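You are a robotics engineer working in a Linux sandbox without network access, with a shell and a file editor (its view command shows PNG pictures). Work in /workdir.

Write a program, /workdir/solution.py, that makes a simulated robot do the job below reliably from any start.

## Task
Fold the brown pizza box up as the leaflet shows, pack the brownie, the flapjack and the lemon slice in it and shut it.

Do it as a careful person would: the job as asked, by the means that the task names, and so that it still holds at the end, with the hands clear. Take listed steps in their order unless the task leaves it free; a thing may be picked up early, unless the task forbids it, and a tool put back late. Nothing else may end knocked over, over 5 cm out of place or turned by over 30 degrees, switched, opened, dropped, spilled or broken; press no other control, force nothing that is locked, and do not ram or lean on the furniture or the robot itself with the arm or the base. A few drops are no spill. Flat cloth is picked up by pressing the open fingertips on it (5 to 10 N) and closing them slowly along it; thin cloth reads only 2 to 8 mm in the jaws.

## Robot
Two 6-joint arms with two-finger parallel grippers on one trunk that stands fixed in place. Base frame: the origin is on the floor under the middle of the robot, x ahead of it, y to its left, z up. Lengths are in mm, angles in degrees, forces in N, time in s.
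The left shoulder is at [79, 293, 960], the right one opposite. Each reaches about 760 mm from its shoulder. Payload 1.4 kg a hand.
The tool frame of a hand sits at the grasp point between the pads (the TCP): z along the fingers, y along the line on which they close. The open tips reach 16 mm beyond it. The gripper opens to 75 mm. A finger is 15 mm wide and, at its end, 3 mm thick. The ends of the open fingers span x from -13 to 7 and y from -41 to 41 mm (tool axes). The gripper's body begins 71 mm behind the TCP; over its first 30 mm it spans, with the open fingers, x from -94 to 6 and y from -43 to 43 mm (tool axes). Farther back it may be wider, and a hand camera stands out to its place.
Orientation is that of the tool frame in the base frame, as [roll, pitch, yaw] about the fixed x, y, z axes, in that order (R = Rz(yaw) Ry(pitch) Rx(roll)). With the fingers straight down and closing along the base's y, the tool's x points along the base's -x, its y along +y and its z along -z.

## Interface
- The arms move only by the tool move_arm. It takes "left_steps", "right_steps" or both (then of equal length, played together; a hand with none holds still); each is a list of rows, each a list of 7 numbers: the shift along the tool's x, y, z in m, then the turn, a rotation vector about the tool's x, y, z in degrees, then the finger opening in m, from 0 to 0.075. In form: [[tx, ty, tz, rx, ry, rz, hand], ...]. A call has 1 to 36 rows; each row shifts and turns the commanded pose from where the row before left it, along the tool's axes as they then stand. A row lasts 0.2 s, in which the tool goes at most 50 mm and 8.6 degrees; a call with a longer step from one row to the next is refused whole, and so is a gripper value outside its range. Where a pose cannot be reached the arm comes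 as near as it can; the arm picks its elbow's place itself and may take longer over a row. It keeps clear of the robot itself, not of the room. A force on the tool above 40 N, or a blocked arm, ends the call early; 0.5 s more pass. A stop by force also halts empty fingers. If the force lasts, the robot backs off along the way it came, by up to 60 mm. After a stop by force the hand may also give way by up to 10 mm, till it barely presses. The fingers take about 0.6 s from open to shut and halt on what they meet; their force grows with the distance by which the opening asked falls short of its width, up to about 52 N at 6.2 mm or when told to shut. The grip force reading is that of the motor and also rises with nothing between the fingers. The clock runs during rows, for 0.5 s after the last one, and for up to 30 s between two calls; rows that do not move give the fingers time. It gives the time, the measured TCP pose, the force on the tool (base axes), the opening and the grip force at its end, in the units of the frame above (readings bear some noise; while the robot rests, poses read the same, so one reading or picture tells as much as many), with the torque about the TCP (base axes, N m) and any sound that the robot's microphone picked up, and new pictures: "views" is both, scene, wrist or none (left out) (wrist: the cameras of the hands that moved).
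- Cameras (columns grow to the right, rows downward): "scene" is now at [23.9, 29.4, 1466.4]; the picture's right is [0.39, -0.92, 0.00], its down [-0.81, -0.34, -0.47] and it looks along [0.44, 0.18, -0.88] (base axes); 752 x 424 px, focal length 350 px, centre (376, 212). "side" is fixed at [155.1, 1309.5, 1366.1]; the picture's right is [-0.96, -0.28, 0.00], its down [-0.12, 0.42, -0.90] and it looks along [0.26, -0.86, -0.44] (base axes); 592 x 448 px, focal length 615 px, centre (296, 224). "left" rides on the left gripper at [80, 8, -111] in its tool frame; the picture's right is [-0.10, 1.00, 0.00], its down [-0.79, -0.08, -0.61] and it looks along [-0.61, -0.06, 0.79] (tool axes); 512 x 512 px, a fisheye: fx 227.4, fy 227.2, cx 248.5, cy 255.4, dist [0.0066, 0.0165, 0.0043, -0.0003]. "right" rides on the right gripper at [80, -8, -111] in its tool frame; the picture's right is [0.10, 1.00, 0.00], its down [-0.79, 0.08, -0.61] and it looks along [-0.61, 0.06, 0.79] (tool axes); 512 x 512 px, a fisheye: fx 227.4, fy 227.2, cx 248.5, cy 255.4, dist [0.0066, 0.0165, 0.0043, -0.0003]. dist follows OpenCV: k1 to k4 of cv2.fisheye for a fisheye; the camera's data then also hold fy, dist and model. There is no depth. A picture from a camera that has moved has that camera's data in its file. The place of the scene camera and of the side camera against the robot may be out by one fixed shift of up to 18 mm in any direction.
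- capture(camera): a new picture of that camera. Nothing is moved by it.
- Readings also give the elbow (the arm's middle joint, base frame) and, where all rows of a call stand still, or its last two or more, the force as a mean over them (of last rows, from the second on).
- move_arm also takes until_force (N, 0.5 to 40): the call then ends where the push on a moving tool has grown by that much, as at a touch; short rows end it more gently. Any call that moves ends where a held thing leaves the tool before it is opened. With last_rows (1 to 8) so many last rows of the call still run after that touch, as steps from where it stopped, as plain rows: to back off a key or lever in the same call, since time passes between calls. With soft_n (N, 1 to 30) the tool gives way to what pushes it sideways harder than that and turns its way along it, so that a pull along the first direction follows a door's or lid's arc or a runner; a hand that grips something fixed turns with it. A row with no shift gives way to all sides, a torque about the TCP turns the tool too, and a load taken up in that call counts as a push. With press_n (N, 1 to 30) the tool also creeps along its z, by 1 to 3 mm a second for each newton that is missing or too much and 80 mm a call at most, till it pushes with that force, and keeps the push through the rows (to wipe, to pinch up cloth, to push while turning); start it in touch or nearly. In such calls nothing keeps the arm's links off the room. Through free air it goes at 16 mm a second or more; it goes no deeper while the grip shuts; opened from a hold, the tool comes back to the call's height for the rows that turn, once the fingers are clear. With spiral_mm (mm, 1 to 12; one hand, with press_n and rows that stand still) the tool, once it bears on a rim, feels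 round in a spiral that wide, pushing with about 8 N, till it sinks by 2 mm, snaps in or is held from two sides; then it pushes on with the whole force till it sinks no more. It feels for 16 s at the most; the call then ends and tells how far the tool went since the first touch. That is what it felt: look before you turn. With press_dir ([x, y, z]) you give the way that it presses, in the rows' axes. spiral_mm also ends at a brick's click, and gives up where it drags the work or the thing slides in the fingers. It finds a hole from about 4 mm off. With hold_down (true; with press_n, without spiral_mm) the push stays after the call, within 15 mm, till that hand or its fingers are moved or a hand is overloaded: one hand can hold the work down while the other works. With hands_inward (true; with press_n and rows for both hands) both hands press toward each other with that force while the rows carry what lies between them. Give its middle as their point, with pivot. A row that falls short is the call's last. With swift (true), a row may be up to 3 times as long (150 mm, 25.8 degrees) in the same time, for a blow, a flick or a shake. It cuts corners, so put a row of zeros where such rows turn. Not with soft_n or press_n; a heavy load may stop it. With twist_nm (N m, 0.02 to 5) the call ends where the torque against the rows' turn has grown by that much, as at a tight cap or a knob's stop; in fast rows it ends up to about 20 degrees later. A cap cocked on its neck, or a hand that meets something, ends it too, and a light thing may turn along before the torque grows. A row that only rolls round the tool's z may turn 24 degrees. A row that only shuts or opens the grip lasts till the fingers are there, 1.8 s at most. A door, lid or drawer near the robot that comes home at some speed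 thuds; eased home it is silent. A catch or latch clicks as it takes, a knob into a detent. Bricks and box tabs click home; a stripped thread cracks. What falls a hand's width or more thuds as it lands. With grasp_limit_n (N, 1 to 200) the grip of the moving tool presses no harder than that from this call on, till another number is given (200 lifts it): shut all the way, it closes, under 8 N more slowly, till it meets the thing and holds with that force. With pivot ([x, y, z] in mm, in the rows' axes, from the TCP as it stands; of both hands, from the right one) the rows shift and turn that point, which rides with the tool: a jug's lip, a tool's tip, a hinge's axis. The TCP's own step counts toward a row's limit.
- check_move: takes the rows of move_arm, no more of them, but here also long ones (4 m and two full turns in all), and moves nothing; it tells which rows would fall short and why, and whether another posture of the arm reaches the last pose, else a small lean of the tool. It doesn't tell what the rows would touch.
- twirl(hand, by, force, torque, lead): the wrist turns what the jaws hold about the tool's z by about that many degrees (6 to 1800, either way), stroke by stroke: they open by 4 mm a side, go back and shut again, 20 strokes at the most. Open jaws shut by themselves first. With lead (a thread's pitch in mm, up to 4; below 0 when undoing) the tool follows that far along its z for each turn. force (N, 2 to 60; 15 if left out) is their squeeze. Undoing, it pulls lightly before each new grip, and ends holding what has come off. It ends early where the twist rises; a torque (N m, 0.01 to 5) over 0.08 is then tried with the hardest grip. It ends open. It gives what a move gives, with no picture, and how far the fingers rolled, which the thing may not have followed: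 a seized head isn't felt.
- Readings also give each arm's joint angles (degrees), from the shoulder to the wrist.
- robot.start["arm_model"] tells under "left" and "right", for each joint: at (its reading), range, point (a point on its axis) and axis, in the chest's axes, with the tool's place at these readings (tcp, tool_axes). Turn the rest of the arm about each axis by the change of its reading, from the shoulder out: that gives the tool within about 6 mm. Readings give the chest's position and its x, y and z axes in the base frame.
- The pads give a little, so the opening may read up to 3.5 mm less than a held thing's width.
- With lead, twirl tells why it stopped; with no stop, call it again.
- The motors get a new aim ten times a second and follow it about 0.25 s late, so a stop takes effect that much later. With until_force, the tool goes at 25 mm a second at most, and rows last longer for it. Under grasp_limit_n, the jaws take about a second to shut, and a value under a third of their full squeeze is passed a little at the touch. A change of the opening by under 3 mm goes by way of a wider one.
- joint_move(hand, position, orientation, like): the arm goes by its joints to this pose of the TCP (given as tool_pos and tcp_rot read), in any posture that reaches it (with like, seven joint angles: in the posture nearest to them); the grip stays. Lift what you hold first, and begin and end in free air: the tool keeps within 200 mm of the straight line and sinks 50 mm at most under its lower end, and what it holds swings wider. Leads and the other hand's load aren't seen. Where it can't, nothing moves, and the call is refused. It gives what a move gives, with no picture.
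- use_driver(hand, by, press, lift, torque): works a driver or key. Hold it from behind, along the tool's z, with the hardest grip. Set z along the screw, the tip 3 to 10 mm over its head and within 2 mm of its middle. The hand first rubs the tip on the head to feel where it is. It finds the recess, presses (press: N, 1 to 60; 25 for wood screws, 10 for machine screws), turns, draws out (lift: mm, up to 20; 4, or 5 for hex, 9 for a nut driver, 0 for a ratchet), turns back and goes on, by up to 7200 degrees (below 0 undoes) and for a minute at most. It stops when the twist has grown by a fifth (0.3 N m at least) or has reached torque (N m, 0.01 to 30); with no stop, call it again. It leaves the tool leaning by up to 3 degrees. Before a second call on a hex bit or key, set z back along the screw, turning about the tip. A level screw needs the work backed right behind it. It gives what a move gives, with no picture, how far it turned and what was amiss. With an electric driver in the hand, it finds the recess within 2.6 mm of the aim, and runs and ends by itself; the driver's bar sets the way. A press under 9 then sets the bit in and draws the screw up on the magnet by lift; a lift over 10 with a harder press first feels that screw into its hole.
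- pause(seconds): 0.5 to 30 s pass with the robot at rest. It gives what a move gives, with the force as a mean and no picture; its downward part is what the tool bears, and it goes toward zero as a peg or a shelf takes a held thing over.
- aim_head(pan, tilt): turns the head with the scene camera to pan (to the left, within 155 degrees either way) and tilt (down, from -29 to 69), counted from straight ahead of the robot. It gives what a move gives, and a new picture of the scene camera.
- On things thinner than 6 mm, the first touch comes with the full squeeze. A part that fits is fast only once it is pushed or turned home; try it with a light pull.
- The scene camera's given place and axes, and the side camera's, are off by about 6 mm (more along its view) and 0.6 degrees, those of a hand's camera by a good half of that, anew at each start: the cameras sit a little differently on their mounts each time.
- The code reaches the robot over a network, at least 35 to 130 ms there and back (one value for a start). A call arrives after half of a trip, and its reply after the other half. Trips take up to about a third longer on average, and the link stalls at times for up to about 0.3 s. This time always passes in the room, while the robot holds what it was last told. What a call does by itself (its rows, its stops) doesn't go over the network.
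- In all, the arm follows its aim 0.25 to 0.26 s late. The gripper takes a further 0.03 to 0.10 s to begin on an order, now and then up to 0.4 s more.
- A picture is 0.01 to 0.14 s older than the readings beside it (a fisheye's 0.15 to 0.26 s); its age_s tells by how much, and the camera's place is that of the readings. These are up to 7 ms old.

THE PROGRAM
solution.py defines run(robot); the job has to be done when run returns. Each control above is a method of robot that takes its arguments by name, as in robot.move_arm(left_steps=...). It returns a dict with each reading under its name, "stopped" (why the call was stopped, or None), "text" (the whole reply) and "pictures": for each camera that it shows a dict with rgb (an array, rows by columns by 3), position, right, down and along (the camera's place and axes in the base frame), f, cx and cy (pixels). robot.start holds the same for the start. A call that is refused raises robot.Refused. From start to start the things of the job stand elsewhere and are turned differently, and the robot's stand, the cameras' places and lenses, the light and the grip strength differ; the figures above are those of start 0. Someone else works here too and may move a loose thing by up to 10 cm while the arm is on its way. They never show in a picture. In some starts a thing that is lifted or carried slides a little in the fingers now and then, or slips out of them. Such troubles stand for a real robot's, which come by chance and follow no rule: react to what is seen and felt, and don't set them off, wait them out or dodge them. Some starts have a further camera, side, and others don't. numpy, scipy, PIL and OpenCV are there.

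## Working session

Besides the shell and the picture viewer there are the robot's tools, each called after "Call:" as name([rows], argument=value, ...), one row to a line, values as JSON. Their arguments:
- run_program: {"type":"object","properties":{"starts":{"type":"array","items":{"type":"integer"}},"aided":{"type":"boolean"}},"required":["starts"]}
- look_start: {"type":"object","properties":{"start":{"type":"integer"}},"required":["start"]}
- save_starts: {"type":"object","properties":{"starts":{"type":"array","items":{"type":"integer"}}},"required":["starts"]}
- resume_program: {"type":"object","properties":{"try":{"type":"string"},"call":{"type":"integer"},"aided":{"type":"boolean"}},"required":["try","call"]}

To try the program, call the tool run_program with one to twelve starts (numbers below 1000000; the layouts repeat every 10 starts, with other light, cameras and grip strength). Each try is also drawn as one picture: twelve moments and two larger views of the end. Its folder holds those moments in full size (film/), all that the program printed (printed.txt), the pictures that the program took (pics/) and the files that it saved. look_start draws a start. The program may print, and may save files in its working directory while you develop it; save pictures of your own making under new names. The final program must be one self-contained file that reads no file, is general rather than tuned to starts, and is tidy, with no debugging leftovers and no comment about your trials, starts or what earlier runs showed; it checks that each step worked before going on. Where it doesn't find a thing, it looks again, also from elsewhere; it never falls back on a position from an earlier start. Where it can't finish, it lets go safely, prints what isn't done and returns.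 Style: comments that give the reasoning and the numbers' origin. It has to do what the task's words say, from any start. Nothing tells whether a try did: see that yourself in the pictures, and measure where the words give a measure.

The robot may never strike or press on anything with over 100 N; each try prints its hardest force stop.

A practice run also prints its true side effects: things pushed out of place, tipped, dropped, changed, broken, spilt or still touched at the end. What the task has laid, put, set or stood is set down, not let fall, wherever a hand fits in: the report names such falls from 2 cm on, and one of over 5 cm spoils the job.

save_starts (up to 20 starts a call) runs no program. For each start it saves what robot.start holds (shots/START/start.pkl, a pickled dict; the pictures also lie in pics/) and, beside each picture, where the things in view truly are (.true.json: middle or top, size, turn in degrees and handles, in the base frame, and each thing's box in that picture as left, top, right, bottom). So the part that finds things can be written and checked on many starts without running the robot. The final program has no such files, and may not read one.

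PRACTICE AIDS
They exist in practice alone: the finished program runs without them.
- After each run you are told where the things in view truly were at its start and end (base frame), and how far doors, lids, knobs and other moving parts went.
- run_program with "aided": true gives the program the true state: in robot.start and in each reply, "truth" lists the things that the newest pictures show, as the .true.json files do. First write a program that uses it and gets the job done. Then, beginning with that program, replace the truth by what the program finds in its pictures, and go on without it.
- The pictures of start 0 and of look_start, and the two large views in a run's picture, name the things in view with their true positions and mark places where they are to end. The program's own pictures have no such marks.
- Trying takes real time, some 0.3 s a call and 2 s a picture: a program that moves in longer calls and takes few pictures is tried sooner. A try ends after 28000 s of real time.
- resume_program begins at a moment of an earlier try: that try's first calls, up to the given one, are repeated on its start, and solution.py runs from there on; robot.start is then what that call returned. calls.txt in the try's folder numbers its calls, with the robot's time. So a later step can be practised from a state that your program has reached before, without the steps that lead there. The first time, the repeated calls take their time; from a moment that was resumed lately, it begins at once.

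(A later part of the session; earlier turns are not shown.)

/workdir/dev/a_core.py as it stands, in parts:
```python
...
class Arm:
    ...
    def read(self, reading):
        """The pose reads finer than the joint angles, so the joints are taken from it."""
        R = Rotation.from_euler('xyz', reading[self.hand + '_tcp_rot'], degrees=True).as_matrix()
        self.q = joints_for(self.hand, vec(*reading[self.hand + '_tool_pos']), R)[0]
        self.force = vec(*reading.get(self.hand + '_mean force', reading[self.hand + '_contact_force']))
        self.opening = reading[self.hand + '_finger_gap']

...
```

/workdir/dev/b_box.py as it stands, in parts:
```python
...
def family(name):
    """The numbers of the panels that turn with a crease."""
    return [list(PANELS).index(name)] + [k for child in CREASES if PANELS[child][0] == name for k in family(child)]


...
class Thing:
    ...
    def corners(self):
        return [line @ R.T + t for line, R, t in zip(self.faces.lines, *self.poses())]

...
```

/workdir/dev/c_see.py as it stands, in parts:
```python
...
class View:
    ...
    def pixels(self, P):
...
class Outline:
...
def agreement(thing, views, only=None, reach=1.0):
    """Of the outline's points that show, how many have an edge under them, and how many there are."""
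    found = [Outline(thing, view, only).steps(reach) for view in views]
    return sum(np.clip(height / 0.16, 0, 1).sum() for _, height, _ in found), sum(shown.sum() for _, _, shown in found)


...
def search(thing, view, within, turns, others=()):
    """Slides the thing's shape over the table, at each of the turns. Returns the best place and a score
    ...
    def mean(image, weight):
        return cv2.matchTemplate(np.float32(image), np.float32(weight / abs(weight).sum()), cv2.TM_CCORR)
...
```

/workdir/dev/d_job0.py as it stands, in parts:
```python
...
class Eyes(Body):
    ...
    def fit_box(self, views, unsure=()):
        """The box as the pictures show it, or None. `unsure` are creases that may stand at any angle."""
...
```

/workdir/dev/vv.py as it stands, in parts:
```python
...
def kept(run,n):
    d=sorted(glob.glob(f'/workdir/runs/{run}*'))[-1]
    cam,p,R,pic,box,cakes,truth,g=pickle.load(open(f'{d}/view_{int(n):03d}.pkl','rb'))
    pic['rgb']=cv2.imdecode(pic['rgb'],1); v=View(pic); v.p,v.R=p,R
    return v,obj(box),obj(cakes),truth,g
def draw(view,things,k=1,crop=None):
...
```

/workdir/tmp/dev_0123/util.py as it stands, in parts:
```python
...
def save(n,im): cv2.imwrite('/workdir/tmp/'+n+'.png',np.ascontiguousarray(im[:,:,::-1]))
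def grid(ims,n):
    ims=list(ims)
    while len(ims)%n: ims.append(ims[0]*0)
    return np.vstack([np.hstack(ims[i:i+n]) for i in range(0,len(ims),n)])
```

View /workdir/tmp/a.png

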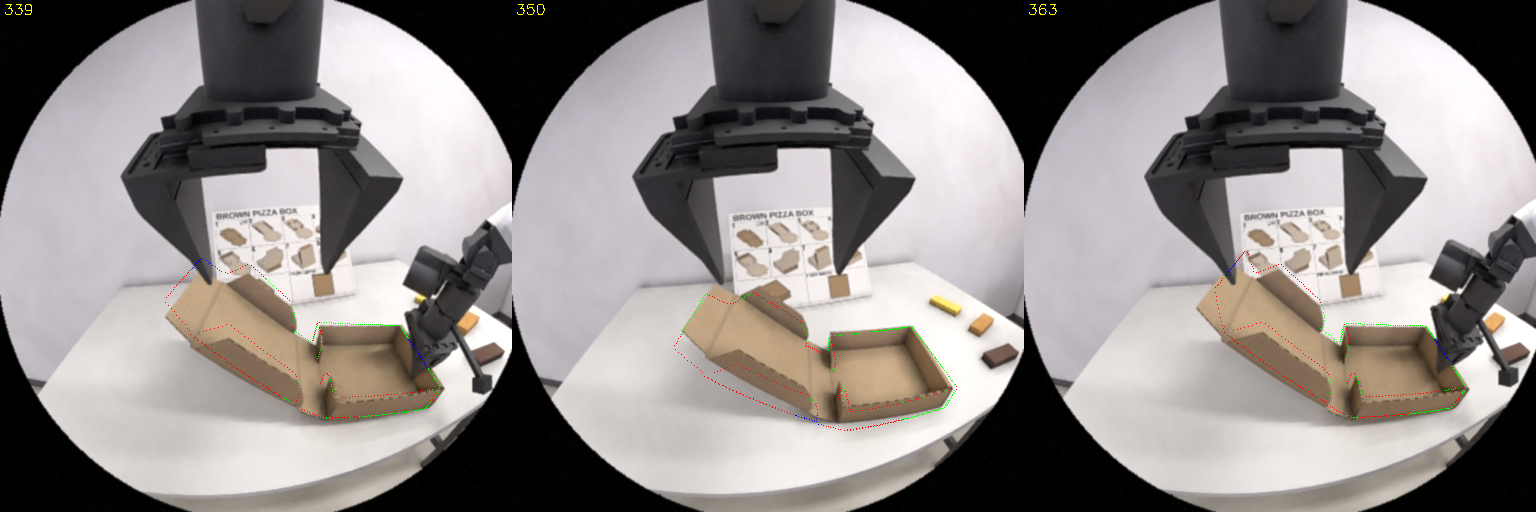

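```bash
cd /workdir; cat dev/h_cake.py; ./lg 077_start56 230 | awk '/MARK K8/{f=1} /MARK K9/{f=0} f' | grep -vE '^ fit|^T |^ cake' | sed -n '12,40p' | cut -c1-200
```

```text
# ---------------------------------------------------------------- the cakes

GRASP = 8          # the fingers' ends above a cake's underside: the arm may be 4 mm off
LEAN = 10          # more, and the fingers' sloping backs would meet the far wall inside the box
OFF = 12           # for the same reason a cake is held so far from its middle, toward the camera
PACK_PLACE = (420, 15, 22)
SLOTS = (68, -54, 0)      # where the cakes go, from the box's middle toward the lid; the front leaves room for the flap


def cake_axes(yaw):
    """Jaws across a cake whose length lies along `yaw`; the camera is at the end that `yaw` points from."""
    return frame(-UP, -heading(yaw)) @ turn((0, -LEAN, 0))


def cake_grip(place, yaw, z):
    return vec(*place[:2], TABLE + z) - OFF * heading(yaw), cake_axes(yaw)


def patch(place, length=CAKE[0], width=CAKE[1]):
    """A rectangle on the table."""
    return place[:2] + np.array(whole([(length / 2, -width / 2), (length / 2, width / 2)])) @ turn(UP * place[2])[:2, :2].T


def apart(a, b):
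    """The gap between two convex patches of the table, each given by its points; below 0 if they overlap."""
    return max((q @ edges[:, :2].T + edges[:, 2]).min(0).max() for edges, q in ((ConvexHull(a).equations, b), (ConvexHull(b).equations, a)))


def footprint(box):
    return np.concatenate(box.corners())[:, :2]


class Packer(Lidder):
    taken = None       # the pose in which the right hand took the cake that it holds
    packed = ()        # the cakes that have been given a slot

    def grasp_yaw(self, x, y, yaw):
        """Of the two ways round to take a cake, the one that leaves more room, and that room: to the joints'
        limits, or from the hand's camera (110 mm behind the tip) to the robot's own stand."""
        def room(a):
            return min(x - (110 + OFF) * cosd(a) - 200, *(self.arms['right'].solve(*cake_grip((x, y), a, z))[1] for z in (5, 86)))
        best = max(yaw, yaw + 180, key=room)
        return best, room(best)

    def graspable(self, name, place=None, room=12):
        """Whether the hand gets to a cake, and its open fingers down both sides of it. They span 76 mm at the
        height of a cake's top, and 100 mm at that of the box's walls."""
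        place = self.cakes[name].place if place is None else place
        return (all(apart(patch(place, 44, 76), patch(cake.place)) > 0 for n, cake in self.cakes.items() if n != name)
                and (self.box.angles['front'] < 80 or apart(patch(place, 44, 100), footprint(self.box)) > 0)
                and self.grasp_yaw(*place)[1] > room)

    def cake_in(self, view, cake, within):
        """The cake as a picture shows it, if it lies within so many mm of where it is thought to be."""
        # A wall in the shade has the brownie's colour.
        walls = [self.box] if cake.floor == TABLE and self.box.angles['front'] > 80 else []
        seen, score = search(cake, view, vec(*within), np.arange(-90, 90, 10), walls)
        LOG('   cake', cake.name, '%.2f' % score)   #D
        least = 0.5 if cake.floor == TABLE else 0.25      # in the box, a wall may hide a part of it
        return refine(seen, [view], {'place': (10, 10, 10)}, (4, 2, 1.5)) if score > least else None

    def find_cakes(self, *names):
        """Looks for cakes on the whole table: with the scene camera, then with the right hand's."""
        low, high = vec(self.edge, self.end), vec(780, 330)
        self.park('right')
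        for spot in (None, (400, -200), (550, -150), (420, 0)):
            if spot:
                self.move(right=self.look_way('right', vec(*spot, TABLE + 200)), rest=2)
            view = self.hand_view('right') if spot else self.scene_view()
            found = {name: self.cake_in(view, Cake(name, *(low + high) / 2, 0), (high - low) / 2) for name in names}
            self.cakes.update({name: cake for name, cake in found.items() if cake})
            for c in found.values(): c and versus(self, 'found', c)   #D
            names = [name for name in names if not found[name]]
            if not names:
                return
        raise Failed('the %s is nowhere to be seen' % names[0])

    def hover(self, name, way_for):
        """Brings the right hand over a cake, and follows it if the hand's camera shows it elsewhere."""
        for _ in range(3):
            cake = self.cakes[name]
            self.move(right=way_for(cake.place), rest=2)
            seen = self.cake_in(self.hand_view('right'), cake, (130, 130))
            if not seen:
                raise Failed('the %s is not where it was' % name)
            self.cakes[name] = seen
            versus(self, 'hover', seen)   #D
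            if seen.distance(cake.place) < 20:
                break
        return self.cakes[name].place

    def draw(self, name, goal):
        """Presses lightly on a cake that is too far off to be lifted, and draws it nearer."""
        def over(place):
            p = vec(*place[:2], TABLE + 80)
            return Way(p, hand_axes('right', p, self.least_lean('right', [p], 90), 0, 90), 0, free=True)
        place, z = self.hover(name, over), self.cakes[name].floor + CAKE[2]
        points = np.linspace((*place[:2], z), (*goal[:2], z), 9)
        lean = self.least_lean('right', [points[0] + 40 * UP], 90)
        axes = [hand_axes('right', p, lean, 0, 90) for p in points]
        points = [p + lowest(R) * UP for p, R in zip(points, axes)]
        self.move(right=Way(points[0] + 10 * UP, axes[0], speed=20))
        self.settle('right', within=2)
        self.move(right=[Way(points[0], axes[0], speed=4), Way(points[0], axes[0], push=-3 * UP)])
        self.move(right=[Way(p, R, push=3 * (0.5 * unit(p - o) - UP), speed=15) for p, o, R in zip(points[1:], points, axes[1:])])
        where(self, 'right', 'drawn')   #D
        self.move(right=[Way(points[-1], axes[-1]), Way(points[-1] + 70 * UP, axes[-1])])

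    def lift(self, name):
        def over(place, z=86, **more):
            return Way(*cake_grip(place, self.grasp_yaw(*place)[0], z), 64, **more)
        arm, was = self.arms['right'], self.cakes[name]
        place = self.hover(name, lambda place: over(place, free=True))
        if was.distance(place) > 25 and not self.graspable(name):
            raise Failed('the %s has been moved to where the fingers do not get round it' % name)
        self.move(right=[over(place, 60), over(place, 36)])
        self.settle('right', within=2)
        self.move(right=[over(place, GRASP + 6, speed=12), over(place, GRASP, speed=3)])
        self.settle('right', within=1.5)
        where(self, 'right', 'round')   #D
        self.play({'right': [(arm.told, 0.0)]}, rest=6, grasp_limit_n=12)
        fingers(self, 'right', 'cake')   #D
        self.taken = arm.aim
        if not 35 < arm.opening < 44:
            raise Failed('the fingers did not get the %s across its width' % name)
        self.move(right=[Way(arm.aim[0] + 12 * UP, arm.aim[1], speed=6), Way(arm.aim[0] + 80 * UP, arm.aim[1], speed=22)], rest=2, carrying=True)

    def bring_over(self, p, R):
        """Carries a cake at a height where it clears the box's walls (58 mm) by 2 cm."""
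        self.move(right=Way((*p[:2], TABLE + 88), R, speed=30, free=True), rest=2, carrying=True)
        self.settle('right', within=2)

    def set_down(self, p, R):
        self.move(right=[Way(p + 7 * UP, R, speed=12), Way(p, R, speed=3), Way(p, R, push=-1.2 * UP)], carrying=True)
        fingers(self, 'right', 'laid')   #D
        self.let_go()

    def let_go(self):
        arm = self.arms['right']
        self.play({'right': [(arm.told, max(50.0, arm.opening + 5))]}, rest=3, grasp_limit_n=200)
        self.taken = None
        self.move(right=Way(arm.aim[0] + 30 * UP, arm.aim[1], speed=12))

    def put_down(self):
        """A cake that is still in the fingers goes back to where it was taken from."""
        arm = self.arms['right']
        if self.taken and 35 < arm.opening < 44:
            p, R = arm.pose()
            self.move(right=Way((*p[:2], TABLE + 88), R, speed=15))
            self.bring_over(*self.taken)
            self.set_down(*self.taken)
        elif self.taken:
            self.let_go()
        super().put_down()

    def free_spot(self, name, keep_out, drawn):
        """A place for a cake where the fingers get round it, as near the table's corner as can be, so
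        that there is room for the next. One that is drawn keeps its turn and needs a free way."""
        cake = self.cakes[name]
        others = [c.place for n, c in self.cakes.items() if n != name]
        spots = [vec(x, y, yaw) for x in np.arange(self.edge + 35, 560, 10) for y in np.arange(-290, -140, 10)
                 for yaw in ([cake.place[2]] if drawn else (90, 0))]
        for spot in sorted(spots, key=lambda s: cake.distance(s) if drawn else s[0] + 0.5 * abs(s[1] + 230) - s[2] / 3):
            ground = patch(spot)
            way = np.r_[ground, patch(cake.place)]
            if ((ground.min(0) > (self.edge + 10, self.end + 6)).all() and apart(ground, keep_out) > (0 if drawn else 15)
                    and all(apart(patch(spot, 104, 68), patch(other, 104, 68)) > 0 for other in others)
                    and not (drawn and any(apart(way, patch(other)) < min(4, apart(way[4:], patch(other)) - 2) for other in others))
                    and self.graspable(name, spot, 22 if drawn else 15)):
                return spot

    def shift(self, name, spot):
        self.lift(name)
        p, R = cake_grip(spot, self.grasp_yaw(*spot)[0], GRASP)
        self.bring_over(p, R)
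        self.set_down(p, R)

    def clear_cakes(self):
        """Moves any cake aside that lies where the box will be slid and folded."""
        places = np.linspace(self.sides_place(), np.add(EARS_PLACE, (0, -15, 0)), 4)
        keep_out = np.concatenate([footprint(Box(*place)) for place in places])
        self.park(*HANDS)
        for _ in range(9):
            self.find_cakes(*CAKES)
            names = sorted((n for n, c in self.cakes.items() if apart(patch(c.place), keep_out) < 6), key=lambda n: self.cakes[n].place[0])
            plans = [(n, not self.graspable(n), self.free_spot(n, keep_out, not self.graspable(n))) for n in names]
            plans = [plan for plan in plans if plan[2] is not None]
            LOG('clear', names, plans)   #D
            if not plans:
                return
            name, far, spot = plans[0]
            if self.attempt('moving the %s aside' % name, lambda: (self.draw if far else self.shift)(name, spot)):
                self.withdraw()

    def in_box(self, name):
        """A cake's place in the box's frame, or None if it lies outside."""
        x, y, _ = self.box.local(vec(*self.cakes[name].place[:2], TABLE))
        return (x, y) if max(abs(x), abs(y)) < 80 else None

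    def lay(self, name, y):
        """Puts the held cake across the box. A last look tells whether it has slid along the fingers, or the box has moved."""
        for _ in range(3):
            box = self.box
            self.bring_over(box.at(-22, y, 0), cake_axes(box.place[2]))
            view, (p, R) = self.hand_view('right'), self.arms['right'].pose()
            self.box = self.seen_in(view)
            if self.box.distance(box.place) < 15:
                break
        along = np.arange(10, 100)
        own = sample(view.coloured(name), view.pixels(p - GRASP * UP + along[:, None] * unit(R[:, 0] * (1, 1, 0))))
        slid = along[np.cumsum(2 * own - 1).argmax()] - CAKE[0] / 2
        LOG('   slid', slid)   #D
        if abs(slid + OFF) > 22:
            raise Failed('the %s has slid in the fingers' % name)
        # Beyond x = -12 the fingers' sloping backs would meet the far wall.
        p, R = self.box.at(min(slid - 4, -12), y, FACE + GRASP), cake_axes(self.box.place[2])
        self.move(right=Way(p + 62 * UP, R, speed=10), carrying=True)
        self.settle('right', within=3)
        self.set_down(p, R)
        self.cakes[name] = Cake(name, *(p - slid * self.box.R[:, 0])[:2], self.box.place[2], TABLE + CARD)

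    def shove(self, name, slot):
        """The open fingers need room beside a cake, so the last way to the front or the back wall is a push."""
        (x, y), s, R = self.in_box(name), np.sign(slot), cake_axes(self.box.place[2])

        def way(y, z, **more):
            return Way(self.box.at(min(x, -12), y, FACE + z), R, **more)
        if self.arms['right'].aim[0][2] > TABLE + 60:
            self.move(right=way(y - 34 * s, 80, gap=0, free=True))
        self.move(right=[way(y - 34 * s, 38, gap=0), way(y - 34 * s, 9, speed=12), way(slot - 24 * s, 9, speed=5),
                         way(slot - 42 * s, 9), way(slot - 42 * s, 38)])

    def look_for(self, name):
        """Looks into the box for a cake, then round the table."""
        view = self.look(hand='right')
        seen = self.cake_in(view, Cake(name, *self.box.place, TABLE + CARD), (72, 72))
        if seen:
            self.cakes[name] = seen
            versus(self, 'inside', seen)   #D
        if not (seen and self.in_box(name)):
            self.find_cakes(name, *(n for n in CAKES if n not in self.packed))

    def in_the_way(self, name):
        """Whether the lid's wings or its flap, which come down 85 mm from the middle, would land on a cake."""
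        corners = self.box.local(np.c_[patch(self.cakes[name].place), np.full(4, TABLE)])
        return abs(corners[:, 0]).max() > 82 or corners[:, 1].min() < -84

    def pack_one(self, name, slot):
        def short():
            return np.sign(slot) * (slot - self.in_box(name)[1]) > 12

        def step():
            if not self.in_box(name):
                if not self.graspable(name):
                    spot = self.free_spot(name, footprint(self.box), True)
                    return self.draw(name, vec(430, -200) if spot is None else spot)
                middle = np.mean([(self.in_box(n) or (0, 0))[1] for n in CAKES if n != name])
                self.lift(name)
                self.lay(name, 36 * np.sign(slot) or middle)
            elif self.in_the_way(name):
                return self.draw(name, self.box.at(-4, max(self.in_box(name)[1], SLOTS[1] + 4), 0))
            if slot:
                self.shove(name, slot)
            self.move(right=Way(self.arms['right'].aim[0] + 50 * UP, self.arms['right'].aim[1]))
        self.insist('packing the ' + name, lambda: self.in_box(name) and not short() and not self.in_the_way(name),
                    step, lambda: self.look_for(name), 6)

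    def pack(self):
        def step():
            self.take_wall()
            self.carry(*PACK_PLACE)
            self.leave_wall()
            self.park(*HANDS)
        self.insist('bringing the box to the cakes', lambda: self.box.distance(PACK_PLACE) < 30, step, lambda: self.look(hand='right'))
        self.find_cakes(*(n for n in CAKES if n not in self.packed))
        mark(self, 'M')   #D
        for k, slot in enumerate(SLOTS):
            if k == len(self.packed):      # the nearest goes first, which makes room for drawing the far ones in
                self.packed += (min((n for n in CAKES if n not in self.packed),
                                    key=lambda n: (not self.graspable(n), np.hypot(*(self.cakes[n].place[:2] - (430, -200))))),)
            self.pack_one(self.packed[k], slot)
        mark(self, 'M1')   #D
 504 laid grip 8.5 gap 39.8 tips [-30.9 16.3 7.5] [-30.9 56.1 7.5] F [0.5 -0.8 4.9]
V 510 look [420. 16.6 21.2] err [-4.6 -1.5 -0.9] front 90/90 top 80/82 inner 100/97 back 18/19 lid 5/ flap 68/72 side+ 90/89 fe+ 90/90 be+ 90/86 wing+ 89/ side- 90/89 fe- 90/90 be- 90/92 wing- 89/
V 511 inside brownie [393.6 72.7 15.4] err [0.2 -1.3 0.2]
V 513 hover flapjack [468.2 -278.2 -77.4] err [-5.3 -2.4 -0.5]
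 520 round r at [-59.8 -280.8 5.5] miss [0.1 -0.4 -1.1] F [-0.1 0.1 1.9] gap 64.1
 521 cake grip 14.9 gap 39.8 tips [-80.3 -278.1 5.] [-40.9 -283.9 5.] F [-0.2 0.9 2.6]
 # 523 [stopped in row 17 (right hand) the held thing left the tool; the commanded pose is now the measured one]
!! packing the flapjack a move was cut short stopped in row 17 (right hand) the held thing left the tool; the commanded pose is now the measured one
V 528 look [421.8 16.8 21.1] err [-2.8 -1.3 -1.1] front 90/90 top 80/82 inner 100/97 back 18/19 lid 5/ flap 68/72 side+ 90/89 fe+ 90/90 be+ 90/86 wing+ 89/ side- 90/89 fe- 90/90 be- 90/92 wing- 89/
V 529 inside flapjack [408.6 -19.7 17.3] err [-2.2 -0.8 -0.8]
V 534 look [423.4 18. 21.5] err [-1.2 -0.1 -0.7] front 90/90 top 80/82 inner 100/97 back 20/19 lid 3/ flap 68/72 side+ 90/89 fe+ 90/90 be+ 90/86 wing+ 89/ side- 90/89 fe- 90/90 be- 90/92 wing- 89/
V 535 inside flapjack [418.5 -39. 22.6] err [-0.3 -2.1 -1.5]
V 537 hover lemon slice [596.9 -246.4 15.8] err [-3.4 -4. -0.4]
 543 drawn r at [3.3 -276.3 20.9] miss [-4.2 3.9 0.7] F [5.8 -2.6 3.1] gap 0
V 546 look [424.8 17.2 21.5] err [0.2 -0.9 -0.7] front 90/90 top 80/82 inner 100/97 back 21/19 lid 2/ flap 68/72 side+ 90/89 fe+ 90/90 be+ 90/86 wing+ 89/ side- 90/89 fe- 90/90 be- 90/92 wing- 89/
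V 549 found lemon slice [531. -234.6 16.1] err [-5.3 -0.1 -3.1]
V 551 hover lemon slice [533. -237.6 18.] err [-3.4 -3. -1.2]
 559 round r at [-3.5 -274.8 8.3] miss [1.1 1.2 1.7] F [-1.9 1.1 -1.8] gap 64
 560 cake grip 14.1 gap 39.7 tips [-1.8 -296.2 11.9] [0.3 -256.6 11.7] F [-1.6 0.1 -0.7]
 confirm [-0.4 -0. 0.1] [-0.4 -0. 0.1] [354, 354, 350]
 slid -14
 571 laid grip 14 gap 39.7 tips [-21.2 -13.1 11.4] [-20.9 26.6 11.5] F [0.8 0. 6.]
V 576 look [423.5 18.1 21.6] err [-1.1 0.1 -0.6] front 90/90 top 80/82 inner 100/97 back 20/19 lid 3/ flap 68/72 side+ 90/89 fe+ 90/90 be+ 90/86 wing+ 89/ side- 90/89 fe- 90/90 be- 90/92 wing- 89/
V 577 inside lemon slice [413. 23.2 18.3] err [0.4 4.1 -2.8]
== MARK M1 call 577 t 1187.3
```

```bash
cd /workdir; ./lg 077_start50 330 | awk '/MARK K8/{f=1} /MARK K9/{f=0} f' | grep -vE '^ fit|^T |^ cake' | sed -E 's/ front 90.*//' | cut -c1-330; ./lg 077_start52 200 | grep -B6 -A8 'across its width' | sed -E 's/ front 90.*//'; grep -h ' slid -\?[0-9]*$' runs/07[257]*/log.txt | awk '{print $2}' | sort -n | uniq -c | tr '\n' ';'
```

```text
== MARK K8 call 386 t 892.6
V 392 look [422.4 15.4 22.] err [-1.3 -2.5 -0.3]
V 395 found brownie [400.6 -168.5 -8.9] err [-2.6 0.3 -1.2]
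V 395 found flapjack [332.9 -252.8 -89.4] err [-2.3 0.1 0.4]
V 395 found lemon slice [681.8 -148. 63.] err [-1.8 -1.6 -0.3]
== MARK M call 395 t 911.5
V 397 hover brownie [398.4 -169.8 -7.8] err [-4.9 -1. -0.]
 404 round r at [-101.9 -155.8 7.4] miss [0. 1.1 0.9] F [-3.7 -0.4 1.4] gap 63.8
 405 cake grip 11.8 gap 40 tips [-111.5 -175. 6.4] [-92. -140.1 6.3] F [-3.8 -0.2 1.4]
 confirm [6. 13.5 0.4] [6. 13.4 0.4] [290, 289, 24]
 slid -28
 416 laid grip 11.8 gap 40 tips [-42. 15.6 9.3] [-42.5 55.6 9.5] F [-2. -1.7 6.2]
V 422 look [420.7 18.9 22.3] err [-3. 0.9 0.1]
V 423 inside brownie [375.7 78.9 32.3] err [-3.7 4.3 0.1]
V 425 hover flapjack [331.2 -252. -90.2] err [-4. 0.9 -0.4]
 431 round r at [-190.1 -227. 5.3] miss [0.2 0.7 -1.2] F [0.5 -1.3 -2.5] gap 64.5
 432 cake grip 10 gap 39.7 tips [-172.1 -234.8 6.8] [-208.9 -220. 7.1] F [1. -1. -1.1]
 confirm [-1.9 -13.7 -1.4] [-1.9 -13.7 -1.4] [313, 313, 96]
 slid -13
 442 laid grip 10.2 gap 39.7 tips [-28.8 -57.7 9.2] [-28.8 -18. 8.9] F [0. -0.8 6.9]
V 448 look [421.1 17.3 22.1] err [-2.6 -0.7 -0.1]
V 449 inside flapjack [427.7 -53.5 22.8] err [1.9 -4.5 0.6]
V 451 hover flapjack [428.2 -53.7 22.7] err [2.4 -4.6 0.5]
 457 drawn r at [-9.8 -48.1 22.3] miss [-5.8 1.9 -0.1] F [-5. -2.4 3.1] gap 0
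V 460 look [427.5 8.9 23.3] err [-0.1 0. 0.]
V 461 inside flapjack [442.2 -38.9 24.6] err [3.2 -0.7 0.4]
V 463 hover lemon slice [686. -152.2 63.] err [2.4 -5.8 -0.2]
 469 drawn r at [10.7 -234.3 19.8] miss [-2.8 -1.1 -1.5] F [3.4 -0.2 2.6] gap 0
V 472 look [426.1 9.1 22.9] err [-1.5 0.2 -0.3]
V 475 found lemon slice [529.6 -191. 65.5] err [-2.4 -0.5 1.2]
V 477 hover lemon slice [530.8 -193.5 63.5] err [-1.2 -3. -0.7]
 485 round r at [11.5 -234.6 6.8] miss [3.2 0.6 0.2] F [-0.6 -0.3 -2.4] gap 64
 486 cake grip 13.5 gap 39.6 tips [24.9 -247.7 8.5] [-1.1 -217.9 8.6] F [2.3 -0.6 -1.]
 confirm [-4.8 5.3 1.] [-4.8 5.3 0.9] [303, 304, 137]
 slid -17
 496 laid grip 14.6 gap 39.6 tips [-29.6 -43. 26.8] [-29.6 -3.4 27.2] F [-0.3 -0.3 13.9]
 # 497 [stopped in row 1 (right hand) the force on the tool passed its limit at 40 N (the readings are from after the stop); the commanded pose is now the measured one]
 ## [left_tool_pos [265.7, 425.5, 975], left_contact_force [-0.5, 0.5, 0.3], left_finger_gap 74.9, left_joint angles [-32, -0.2, 0, 105.5, 71.4, 89.4, 0.7], right_tool_pos [406.3, -8, 784.7], right_contact_force [0, 0.7, 4.1], right_finger_gap 49.7, right_joint angles [40.6, 48.2, 0, 80.7, 39.1, 94.4, 12.2]]
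!! packing the lemon slice a move was cut short stopped in row 1 (right hand) the force on the tool passed its limit at 40 N (the readings are from after the stop); the commanded pose is now the measured one
V 502 look [426.9 5.5 22.9] err [-0.7 -3.4 -0.4]
V 503 inside lemon slice [412. -11.2 25.4] err [-2.4 0.7 0.1]
== MARK M1 call 503 t 1088.4
V 422 found lemon slice [665.1 -286.9 -88.9] err [-0.8 -0.2 0.2]
== MARK M call 422 t 1013.8
 cake flapjack 0.70
V 424 hover flapjack [518.6 -261.6 28.9] err [1.2 -1.6 -0.]
 431 round r at [-23.6 -296. 5.8] miss [0.3 -1.2 -0.8] F [-5.7 1.7 2.6] gap 63.9
 432 cake grip 30.2 gap 0.2 tips [-20.3 -295.2 3.] [-20.3 -295. 3.] F [-3.7 1.4 2.]
!! packing the flapjack the fingers did not get the flapjack across its width
 fit 410 499
V 437 look [421.9 15. 21.6] err [-0.2 -2.5 -0.3]
 cake flapjack 0.00
 cake flapjack 0.80
 cake brownie 0.79
 cake lemon slice 0.76
V 440 found flapjack [584.5 -260.9 26.7] err [2.1 -1. -2.2]
V 440 found brownie [373.4 -311.3 42.6] err [-0.8 -1. -0.3]
```

```bash
cd /workdir/runs/077_start50; sed -n '404,416p' calls.txt; ls view_4[0-4]*; ls pics | grep -E '^0?(1[4-9]|[5-9])[0-9]_' | head -3; ls pics | tail -4; cat pics/$(ls pics | grep right.json | tail -1); cd ..; for r in 07[257]*; do echo -n "$r: "; awk '/MARK K8/{f=1} /MARK K9/{f=0} f' $r/log.txt | grep -B2 ' slid -\?[0-9]*$' | grep -E 'confirm|slid' | sed -E 's/\[ +/[/g; s/ +/ /g; s/ confirm \[[^]]*\] (\[[^]]*\]).*/\1/' | tr '\n' ' '; echo; done
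```

```text
404 922.3 s move_arm
405 926.0 s move_arm
406 928.2 s move_arm
407 930.6 s move_arm
408 931.3 s move_arm
409 932.1 s move_arm
410 932.9 s move_arm
411 932.9 s capture
412 934.5 s move_arm
413 935.2 s move_arm
414 936.1 s move_arm
415 936.9 s move_arm
416 939.4 s move_arm
view_411.pkl
view_422.pkl
view_425.pkl
view_438.pkl
view_448.pkl
052_scene.json
052_scene.png
055_left.json
586_scene.json
586_scene.png
606_left.json
606_left.png
{"position": [294.5, -9.8, 970.4], "right": [-0.2343, 0.9691, 0.0768], "down": [0.4472, 0.0373, 0.8936], "along": [0.8632, 0.2438, -0.4421], "f": 227.4, "cx": 248.5, "cy": 255.4, "fy": 227.2, "dist": [0.0066, 0.0165, 0.0043, -0.0003], "model": "fisheye", "age_s": 0.229}072_start30: 
072_start31: 
072_start32: 
072_start33: 
072_start34: 
072_start35: 
072_start36: 
072_start37: 
072_start38: 
072_start39: 
075_start40: 
075_start41: 
075_start42: 
075_start43: 
075_start44: 
075_start45: 
075_start46: 
075_start47: 
075_start48: 
075_start49: 
075_start55: 
075_start56: 
077_start40: 
077_start44: 
077_start45: 
077_start49: 
077_start50: 
077_start51: 
077_start52: 
077_start53: 
077_start55: 
077_start56: 
077_start57: 
077_start58: 
```

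```bash
cd /workdir/runs; for r in 07[257]*; do echo -n "$r: "; ../lg $r | awk '/MARK K8/{f=1} /MARK K9/{f=0} f' | grep -E '^ (confirm|slid)|laid grip' | sed -E 's/ confirm \[[^]]*\] (\[[^]]*\]).*/\1/; s/.*laid grip.*tips \[([-0-9.]+) [-0-9.]+ ([-0-9.]+)\].*/x\1 z\2;/' | tr '\n' ' ' | cut -c1-190; echo; done; cd ../dev; python3 vv.py 077_start50 411 438
```

```text
072_start30: [0.4 0.5 0.3]  slid -25 x-33.2 z8.2; [1.1 -2.6 -0.6]  slid -14 x-19.1 z9.5; [0.9 -3. -0.3]  slid -24 x-32.6 z5.3; 

072_start31: [1.2 1.6 0.6]  slid -16 x-24.1 z9.6; [0.9 -1.9 -0.4]  slid -18 x-26.2 z6.5; [-4.1 -1.2 0.2]  slid -17 x-24.6 z7.4; 

072_start32: [0.7 1.2 0.7]  slid -17 x-23.3 z5.9; [2.3 6. -0.2]  slid -17 x-23.7 z10.8; [0.8 3.2 0.1]  slid -16 x-22.1 z8.4; 

072_start33: [-1.7 -0.1 0.3]  slid -19 x-25.1 z6.2; [2.2 -4. -0.6]  slid -22 x-28.6 z6.8; 

072_start34: [3.1 -0.1 0.2]  slid -18 x-26. z11.2; [-0.8 -0.2 -0.3]  slid -12 x-16.2 z12.4; [-0.8 -1.9 0.]  slid -17 x-24.4 z4.4; 

072_start35: 
072_start36: 
072_start37: [-2. 0.3 0.2]  slid -17 x-25.1 z8.5; [2.5 -1. -0.1]  slid -21 x-30.5 z6.1; [1.1 -1.1 -0.3]  slid -17 x-25.4 z6.4; 

072_start38: [2.2 0.1 0.]  slid -20 x-26.6 z6.2; [-6.1 -3.2 -0.2]  slid -18 x-26.2 z2.5; [0.6 1.4 -0.]  slid -17 x-23.7 z8.5; 

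072_start39: [0.3 -0.5 0.4]  slid -28 x-32.8 z9.8; [-1.3 2.9 -0.7]  slid -18 x-25.1 z5.7; [1.6 -2.3 0.2]  slid -21 x-26.9 z6.8; 

075_start40: [-5.6 10.7 -2.7]  slid -19 x-26.6 z8.8; [1.2 -2.6 -0.6]  slid -8 x-13. z12.4; [0.9 1. 0.2]  slid -19 x-23.3 z7.5; 

075_start41: [-5.6 0.3 -0.1]  slid -16 x-20. z7.4; [-0.5 0.1 -0.3]  slid -17 x-23. z6.9; [-0.8 0.2 -0.]  slid -15 x-20.6 z8.7; 

075_start42: [2.4 -0.5 0.5]  slid -13 x-18.4 z8.5; [1. -0.3 -0.2]  slid -24 x-30.8 z7.7; [-2.6 4.6 -0.3]  slid -20 x-24.8 z6.7; 

075_start43: [1.2 1.5 0.4]  slid -14 x-19.6 z7.5; [-0.4 -1.7 -0.1]  slid -21 x-27.3 z6.8; [-2.8 2.4 0.2]  slid -31 x-35.5 z8.1; 

075_start44: 
075_start45: [-9.7 2.8 -0.3]  slid -15 x-21.3 z8.7; [2. 0.2 -0.]  slid -16 x-20.9 z6.7; [-2.6 -1.7 -0.]  slid -17 x-23.4 z7.3; 

075_start46: [4.3 0.8 0.3]  slid -27 x-36.5 z3.1; [-3.3 -0. -0.1]  slid -9 x-18.5 z11.1; [-6.4 0.2 -0.2]  slid -20 x-32.2 z8.7; 

075_start47: [-0.9 0.7 0.5]  slid -20 x-26.3 z9.; [0.9 -1.2 -0.2]  slid -19 x-29.6 z9.9; [-0.2 -0.6 -0.1]  slid -12 x-21.3 z9.7; 

075_start48: [-2.1 2.4 0.1]  slid -6 x-14. z8.8; [9. 0.8 -0.5]  slid -8 x-16.1 z7.5; [-0.3 0.2 -0.2]  slid -16 x-25.6 z7.6; 

075_start49: 
075_start55: 
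075_start56: 
077_start40: [2.3 -2.8 -0.6]  slid -17 x-24.1 z8.9; [2.7 -2.6 -0.5]  slid -12 x-17.2 z8.; [-0.7 -1.4 -0.2]  slid -21 x-27.6 z8.4; 

077_start44: 
077_start45: [-1.1 -1.7 -0.5]  slid -19 x-26.2 z3.1; [2.4 -4.6 -0.5]  slid -16 x-22.3 z4.9; [0.1 -3.4 -0.3]  slid -25 x-33.4 z4.1; 

077_start49: [-0. 1. 0.3]  slid -16 x-23.1 z11.4; [-0.5 -0.8 -0.4]  slid -17 x-23.6 z8.7; [-0. 0.4 -0.1]  slid -20 x-26.8 z9.3; 

077_start50: [6. 13.4 0.4]  slid -28 x-42. z9.3; [-1.9 -13.7 -1.4]  slid -13 x-28.8 z9.2; [-4.8 5.3 0.9]  slid -17 x-29.6 z26.8; 

077_start51: [0.3 1.7 0.7]  slid -17 x-24.3 z8.1; [-0.7 -0.8 -0.5]  slid -21 x-27.7 z6.3; [3.3 -0.9 -0.1]  slid -22 x-29.3 z4.7; 

077_start52: [-3.9 -1.6 -0.4]  slid -11 x-21. z11.1; [1.2 -1.7 -0.1]  slid -25 x-31.6 z10.3; [0.3 -0.8 -0.1]  slid -23 x-30.3 z6.6; 

077_start53: [2.9 1.7 0.5]  slid -16 x-26.8 z10.7; [-0.8 -1.1 -0.3]  slid -9 x-16.7 z12.3; [-0.9 1.9 0.2]  slid -16 x-22.3 z8.9; 

077_start55: [-0.3 -1.3 0.2]  slid -12 x-17.5 z7.9; [-1.7 0. 0.1]  slid -17 x-22.9 z7.3; [1.4 -2.7 0.]  slid -21 x-29.7 z5.3; 

077_start56: [2. -1.5 0.1]  slid -24 x-30.9 z7.5; [-0.4 -0. 0.1]  slid -14 x-21.2 z11.4; 

077_start57: [-1.1 -1. 0.1]  slid -17 x-22.7 z7.1; [3.7 0.4 -0.1]  slid -20 x-25.2 z9.6; [0.6 -2. 0.]  slid -15 x-22.3 z6.1; 

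077_start58: [-1.5 0.9 0.5]  slid -30 x-34.8 z6.4; [-0.9 1.5 0.3]  slid -11 x-14.7 z9.2; [-0.9 0.5 0.5]  slid -19 x-25.6 z6.1; 
```

View /workdir/tmp/a.png

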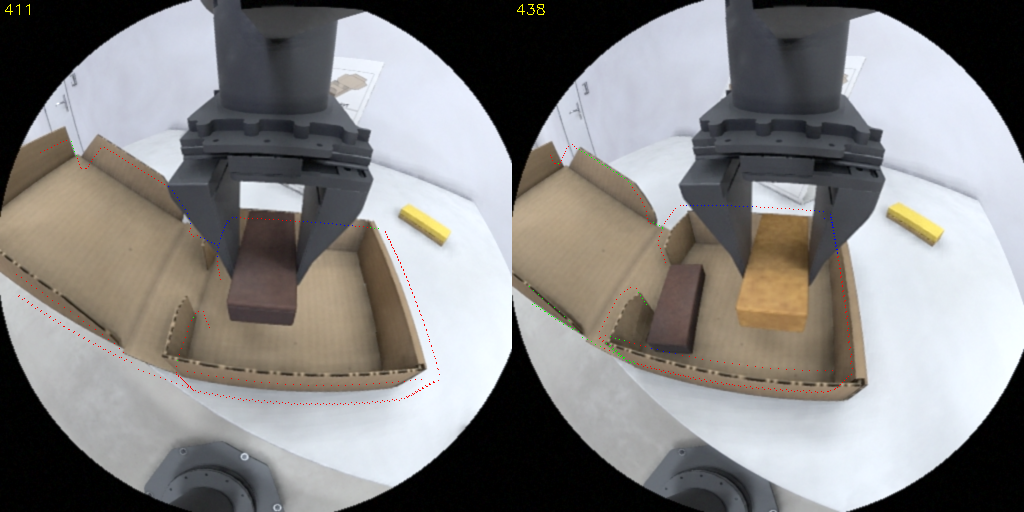

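```bash
cd /workdir; cp -r dev dev_bak_077; cd dev; cat > v10.py <<'EOF'
# v10.py RUNS : refits the lid views and scans wings/flap
exec(open('/workdir/dev/vv.py').read().split("if __name__")[0])
import os
from multiprocessing import Pool
LOG=lambda *a:None
def one(a):
    run,n=a
    v,b,c,t,g=kept(run,n)
    j=object.__new__(Eyes); j.box=b
    f=j.fit_box([v])
    if f is None: return f'{run} {n} NONE'
    h,cnt=agreement(f,[v],family('back'))
    out=f"{run} {n} rock {b.rock:.0f}/{t['box']['tilt'] if 'box' in t else '-'} back {b.angles['back']:.0f}>{f.angles['back']:.0f}/{t.get('back',{}).get('now','-')} lid {f.angles['lid']:.0f}/{t.get('lid',{}).get('now','-')} share {h/max(cnt,1):.2f}"
    j.box=f
    for name in ('wing+','wing-','flap'):
        s=j.fit_box([v],[name]); bel=b.angles[name]; got=s.angles[name] if s else -999
        tr=t.get(name,{}).get('now')
        if abs(got-(bel if tr is None else tr))>14: out+=f' !{name} {bel:.0f}>{got:.0f}/{tr}'
    return out
jobs=[]
for pat in sys.argv[1:]:
  for d in sorted(glob.glob(f'/workdir/runs/{pat}*')):
    L=open(d+'/log.txt').read()
    if 'MARK K7' not in L: continue
    for m in re.finditer(r'V (\d+) lid',L.split('MARK K7')[1].split('MARK K9')[0]): jobs.append((os.path.basename(d),int(m[1])))
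with Pool(os.cpu_count()) as P: R=P.map(one,jobs)
sh=[float(re.search(r'share ([0-9.]+)',r)[1]) for r in R if 'share' in r]
print(len(R),'views; share mean %.3f'%np.mean(sh),'below .6:',sum(s<.6 for s in sh),'bad scans',sum(r.count('!') for r in R))
for r in R:
    if '!' in r or 'NONE' in r or float(re.search(r'share ([0-9.]+)',r)[1])<.6: print(r)
EOF
nproc; time python3 v10.py 077 | cut -c1-170 | head -70
```

```text
2
80 views; share mean 0.764 below .6: 19 bad scans 41
077_start40 374 rock 9/8 back 30>34/- lid 4/- share 0.56
077_start40 386 rock 9/8 back 34>31/- lid 8/- share 0.59
077_start40 389 rock 17/15 back 31>30/- lid 10/6.4 share 0.83 !wing+ 89>52/89.6
077_start40 404 rock 8/8 back 33>34/- lid 6/- share 0.80 !flap 0>22/1.0
077_start45 422 rock 9/9 back 32>31/- lid 7/- share 0.59
077_start45 425 rock 18/17 back 31>30/- lid 8/5.4 share 0.88 !wing- 0>45/None
077_start45 439 rock 18/17 back 30>30/- lid 7/6.4 share 0.91 !wing- 89>117/None
077_start49 305 rock 8/7 back 31>33/- lid 7/- share 0.59 !wing- 0>27/None
077_start49 308 rock 16/14 back 33>33/- lid 5/4.2 share 0.75 !wing- 0>21/None !flap 0>60/-1.4
077_start49 322 rock 16/15 back 33>32/- lid 6/6.3 share 0.83 !flap 0>75/-1.4
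077_start49 338 rock 9/7 back 34>30/- lid 7/- share 0.93 !wing+ 89>39/None
077_start50 344 rock 8/8 back 32>36/- lid 3/- share 0.57
077_start50 356 rock 8/9 back 36>36/- lid 3/- share 0.59
077_start50 386 rock 9/8 back 32>28/- lid 8/- share 0.94 !wing+ 89>47/None
077_start51 317 rock 8/7 back 30>33/- lid 5/- share 0.55
077_start51 329 rock 8/8 back 33>34/- lid 4/- share 0.56
077_start51 332 rock 18/17 back 33>35/- lid 2/6.1 share 0.70 !wing- 0>-26/None !flap 0>11/-4.0
077_start51 345 rock 18/17 back 35>32/- lid 5/7.3 share 0.79 !wing+ 89>74/89.3 !wing- 89>34/None
077_start51 348 rock 18/17 back 32>32/- lid 5/7.3 share 0.77 !wing- 33>167/None
077_start51 372 rock 7/6 back 33>36/32.2 lid 2/- share 0.73 !wing+ 89>103/None !flap 0>40/None
077_start51 385 rock 7/6 back 36>37/- lid 1/- share 0.65 !wing+ 89>107/None !flap 68>89/67.8
077_start52 370 rock 8/7 back 34>31/- lid 7/- share 0.56
077_start52 382 rock 8/8 back 31>33/- lid 6/- share 0.57
077_start52 385 rock 17/15 back 33>30/- lid 7/4.8 share 0.93 !wing- 0>111/None
077_start52 399 rock 17/16 back 30>30/- lid 7/6.2 share 0.92 !wing- 89>118/None
077_start53 348 rock 8/6 back 32>31/- lid 7/- share 0.58
077_start53 360 rock 8/7 back 31>33/- lid 5/- share 0.55
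077_start53 363 rock 18/16 back 33>36/- lid 1/5.0 share 0.72 !wing+ 89>116/89.7 !flap 0>122/-3.7
077_start53 377 rock 18/16 back 36>33/- lid 4/6.2 share 0.80 !wing- 89>128/None
077_start53 393 rock 10/9 back 35>31/- lid 6/- share 0.95 !wing+ 89>42/None
077_start55 376 rock 9/9 back 34>35/- lid 4/- share 0.59
077_start55 379 rock 17/16 back 35>28/- lid 10/4.5 share 0.90 !wing- 0>27/None
077_start55 390 rock 17/17 back 28>30/- lid 6/5.8 share 0.86 !wing- 89>117/None
077_start56 285 rock 9/8 back 33>29/- lid 8/- share 0.55
077_start56 297 rock 9/8 back 29>31/- lid 6/- share 0.55
077_start56 300 rock 18/17 back 31>28/- lid 9/5.4 share 0.87 !wing- 0>30/None !flap 0>117/-1.4
077_start56 311 rock 18/17 back 28>32/- lid 4/6.4 share 0.82 !wing- 89>127/None
077_start56 314 rock 18/17 back 29>32/- lid 5/6.4 share 0.85 !wing+ 89>71/88.2 !wing- -333>115/None
077_start56 339 rock 8/5 back 32>36/32.8 lid 2/- share 0.64 !flap 0>32/None
077_start56 350 rock 0/0 back 36>34/35.1 lid 6/5.3 share 0.94 !flap 0>-20/-1.0
077_start56 376 rock 0/0 back 35>34/32.0 lid 2/4.4 share 0.83 !flap 36>42/-1.0
077_start56 388 rock 10/9 back 36>31/- lid 4/- share 0.81 !flap 42>33/-1.0
077_start56 401 rock 0/0 back 31>31/29.4 lid 2/3.8 share 0.81 !flap 42>45/-1.0
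077_start56 426 rock 0/0 back 30>31/28.3 lid 0/3.4 share 0.82 !flap 45>46/-1.0
077_start57 374 rock 8/8 back 32>35/- lid 4/- share 0.54
077_start57 386 rock 8/8 back 35>34/- lid 6/- share 0.57
077_start57 416 rock 8/7 back 36>35/- lid 2/- share 0.68 !wing+ 89>104/None !flap 68>83/68.4
077_start58 345 rock 8/7 back 32>34/- lid 5/- share 0.59
077_start58 356 rock 8/8 back 34>38/- lid 1/- share 0.59
077_start58 387 rock 9/8 back 36>30/- lid 7/- share 0.95 !wing+ 89>43/None
real	1m20.434s
user	2m29.507s
sys	0m1.916s
```

```bash
cd /workdir/dev; cat > v11.py <<'EOF'
# v11.py RUN:n[:unsure] ... : refits and draws, cropped
exec(open('/workdir/dev/vv.py').read().split("if __name__")[0])
ims=[]
for a in sys.argv[1:]:
    run,n,*u=a.split(':')
    v,b,c,t,g=kept(run,n)
    j=object.__new__(Eyes); j.box=b
    f=j.fit_box([v],u)
    im=draw(v,[f],2); uv=511-v.pixels(np.concatenate(f.corners())); c=((uv.min(0)+uv.max(0))/2*2).astype(int)
    im=np.ascontiguousarray(np.pad(im,((300,300),(330,330),(0,0)))[c[1]+60:c[1]+540,c[0]:c[0]+660])
    cv2.putText(im,a+' '+' '.join('%.0f'%f.angles[k] for k in ('back','lid','wing+','wing-','flap')),(3,14),0,.5,(255,0,0),1); ims.append(im)
save('a',grid(ims,min(3,len(ims))))
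EOF
python3 v11.py 077_start40:374 077_start56:311 077_start56:339 077_start56:376:flap 077_start51:385 077_start55:379 >/dev/null
```

```text
(no output)
```

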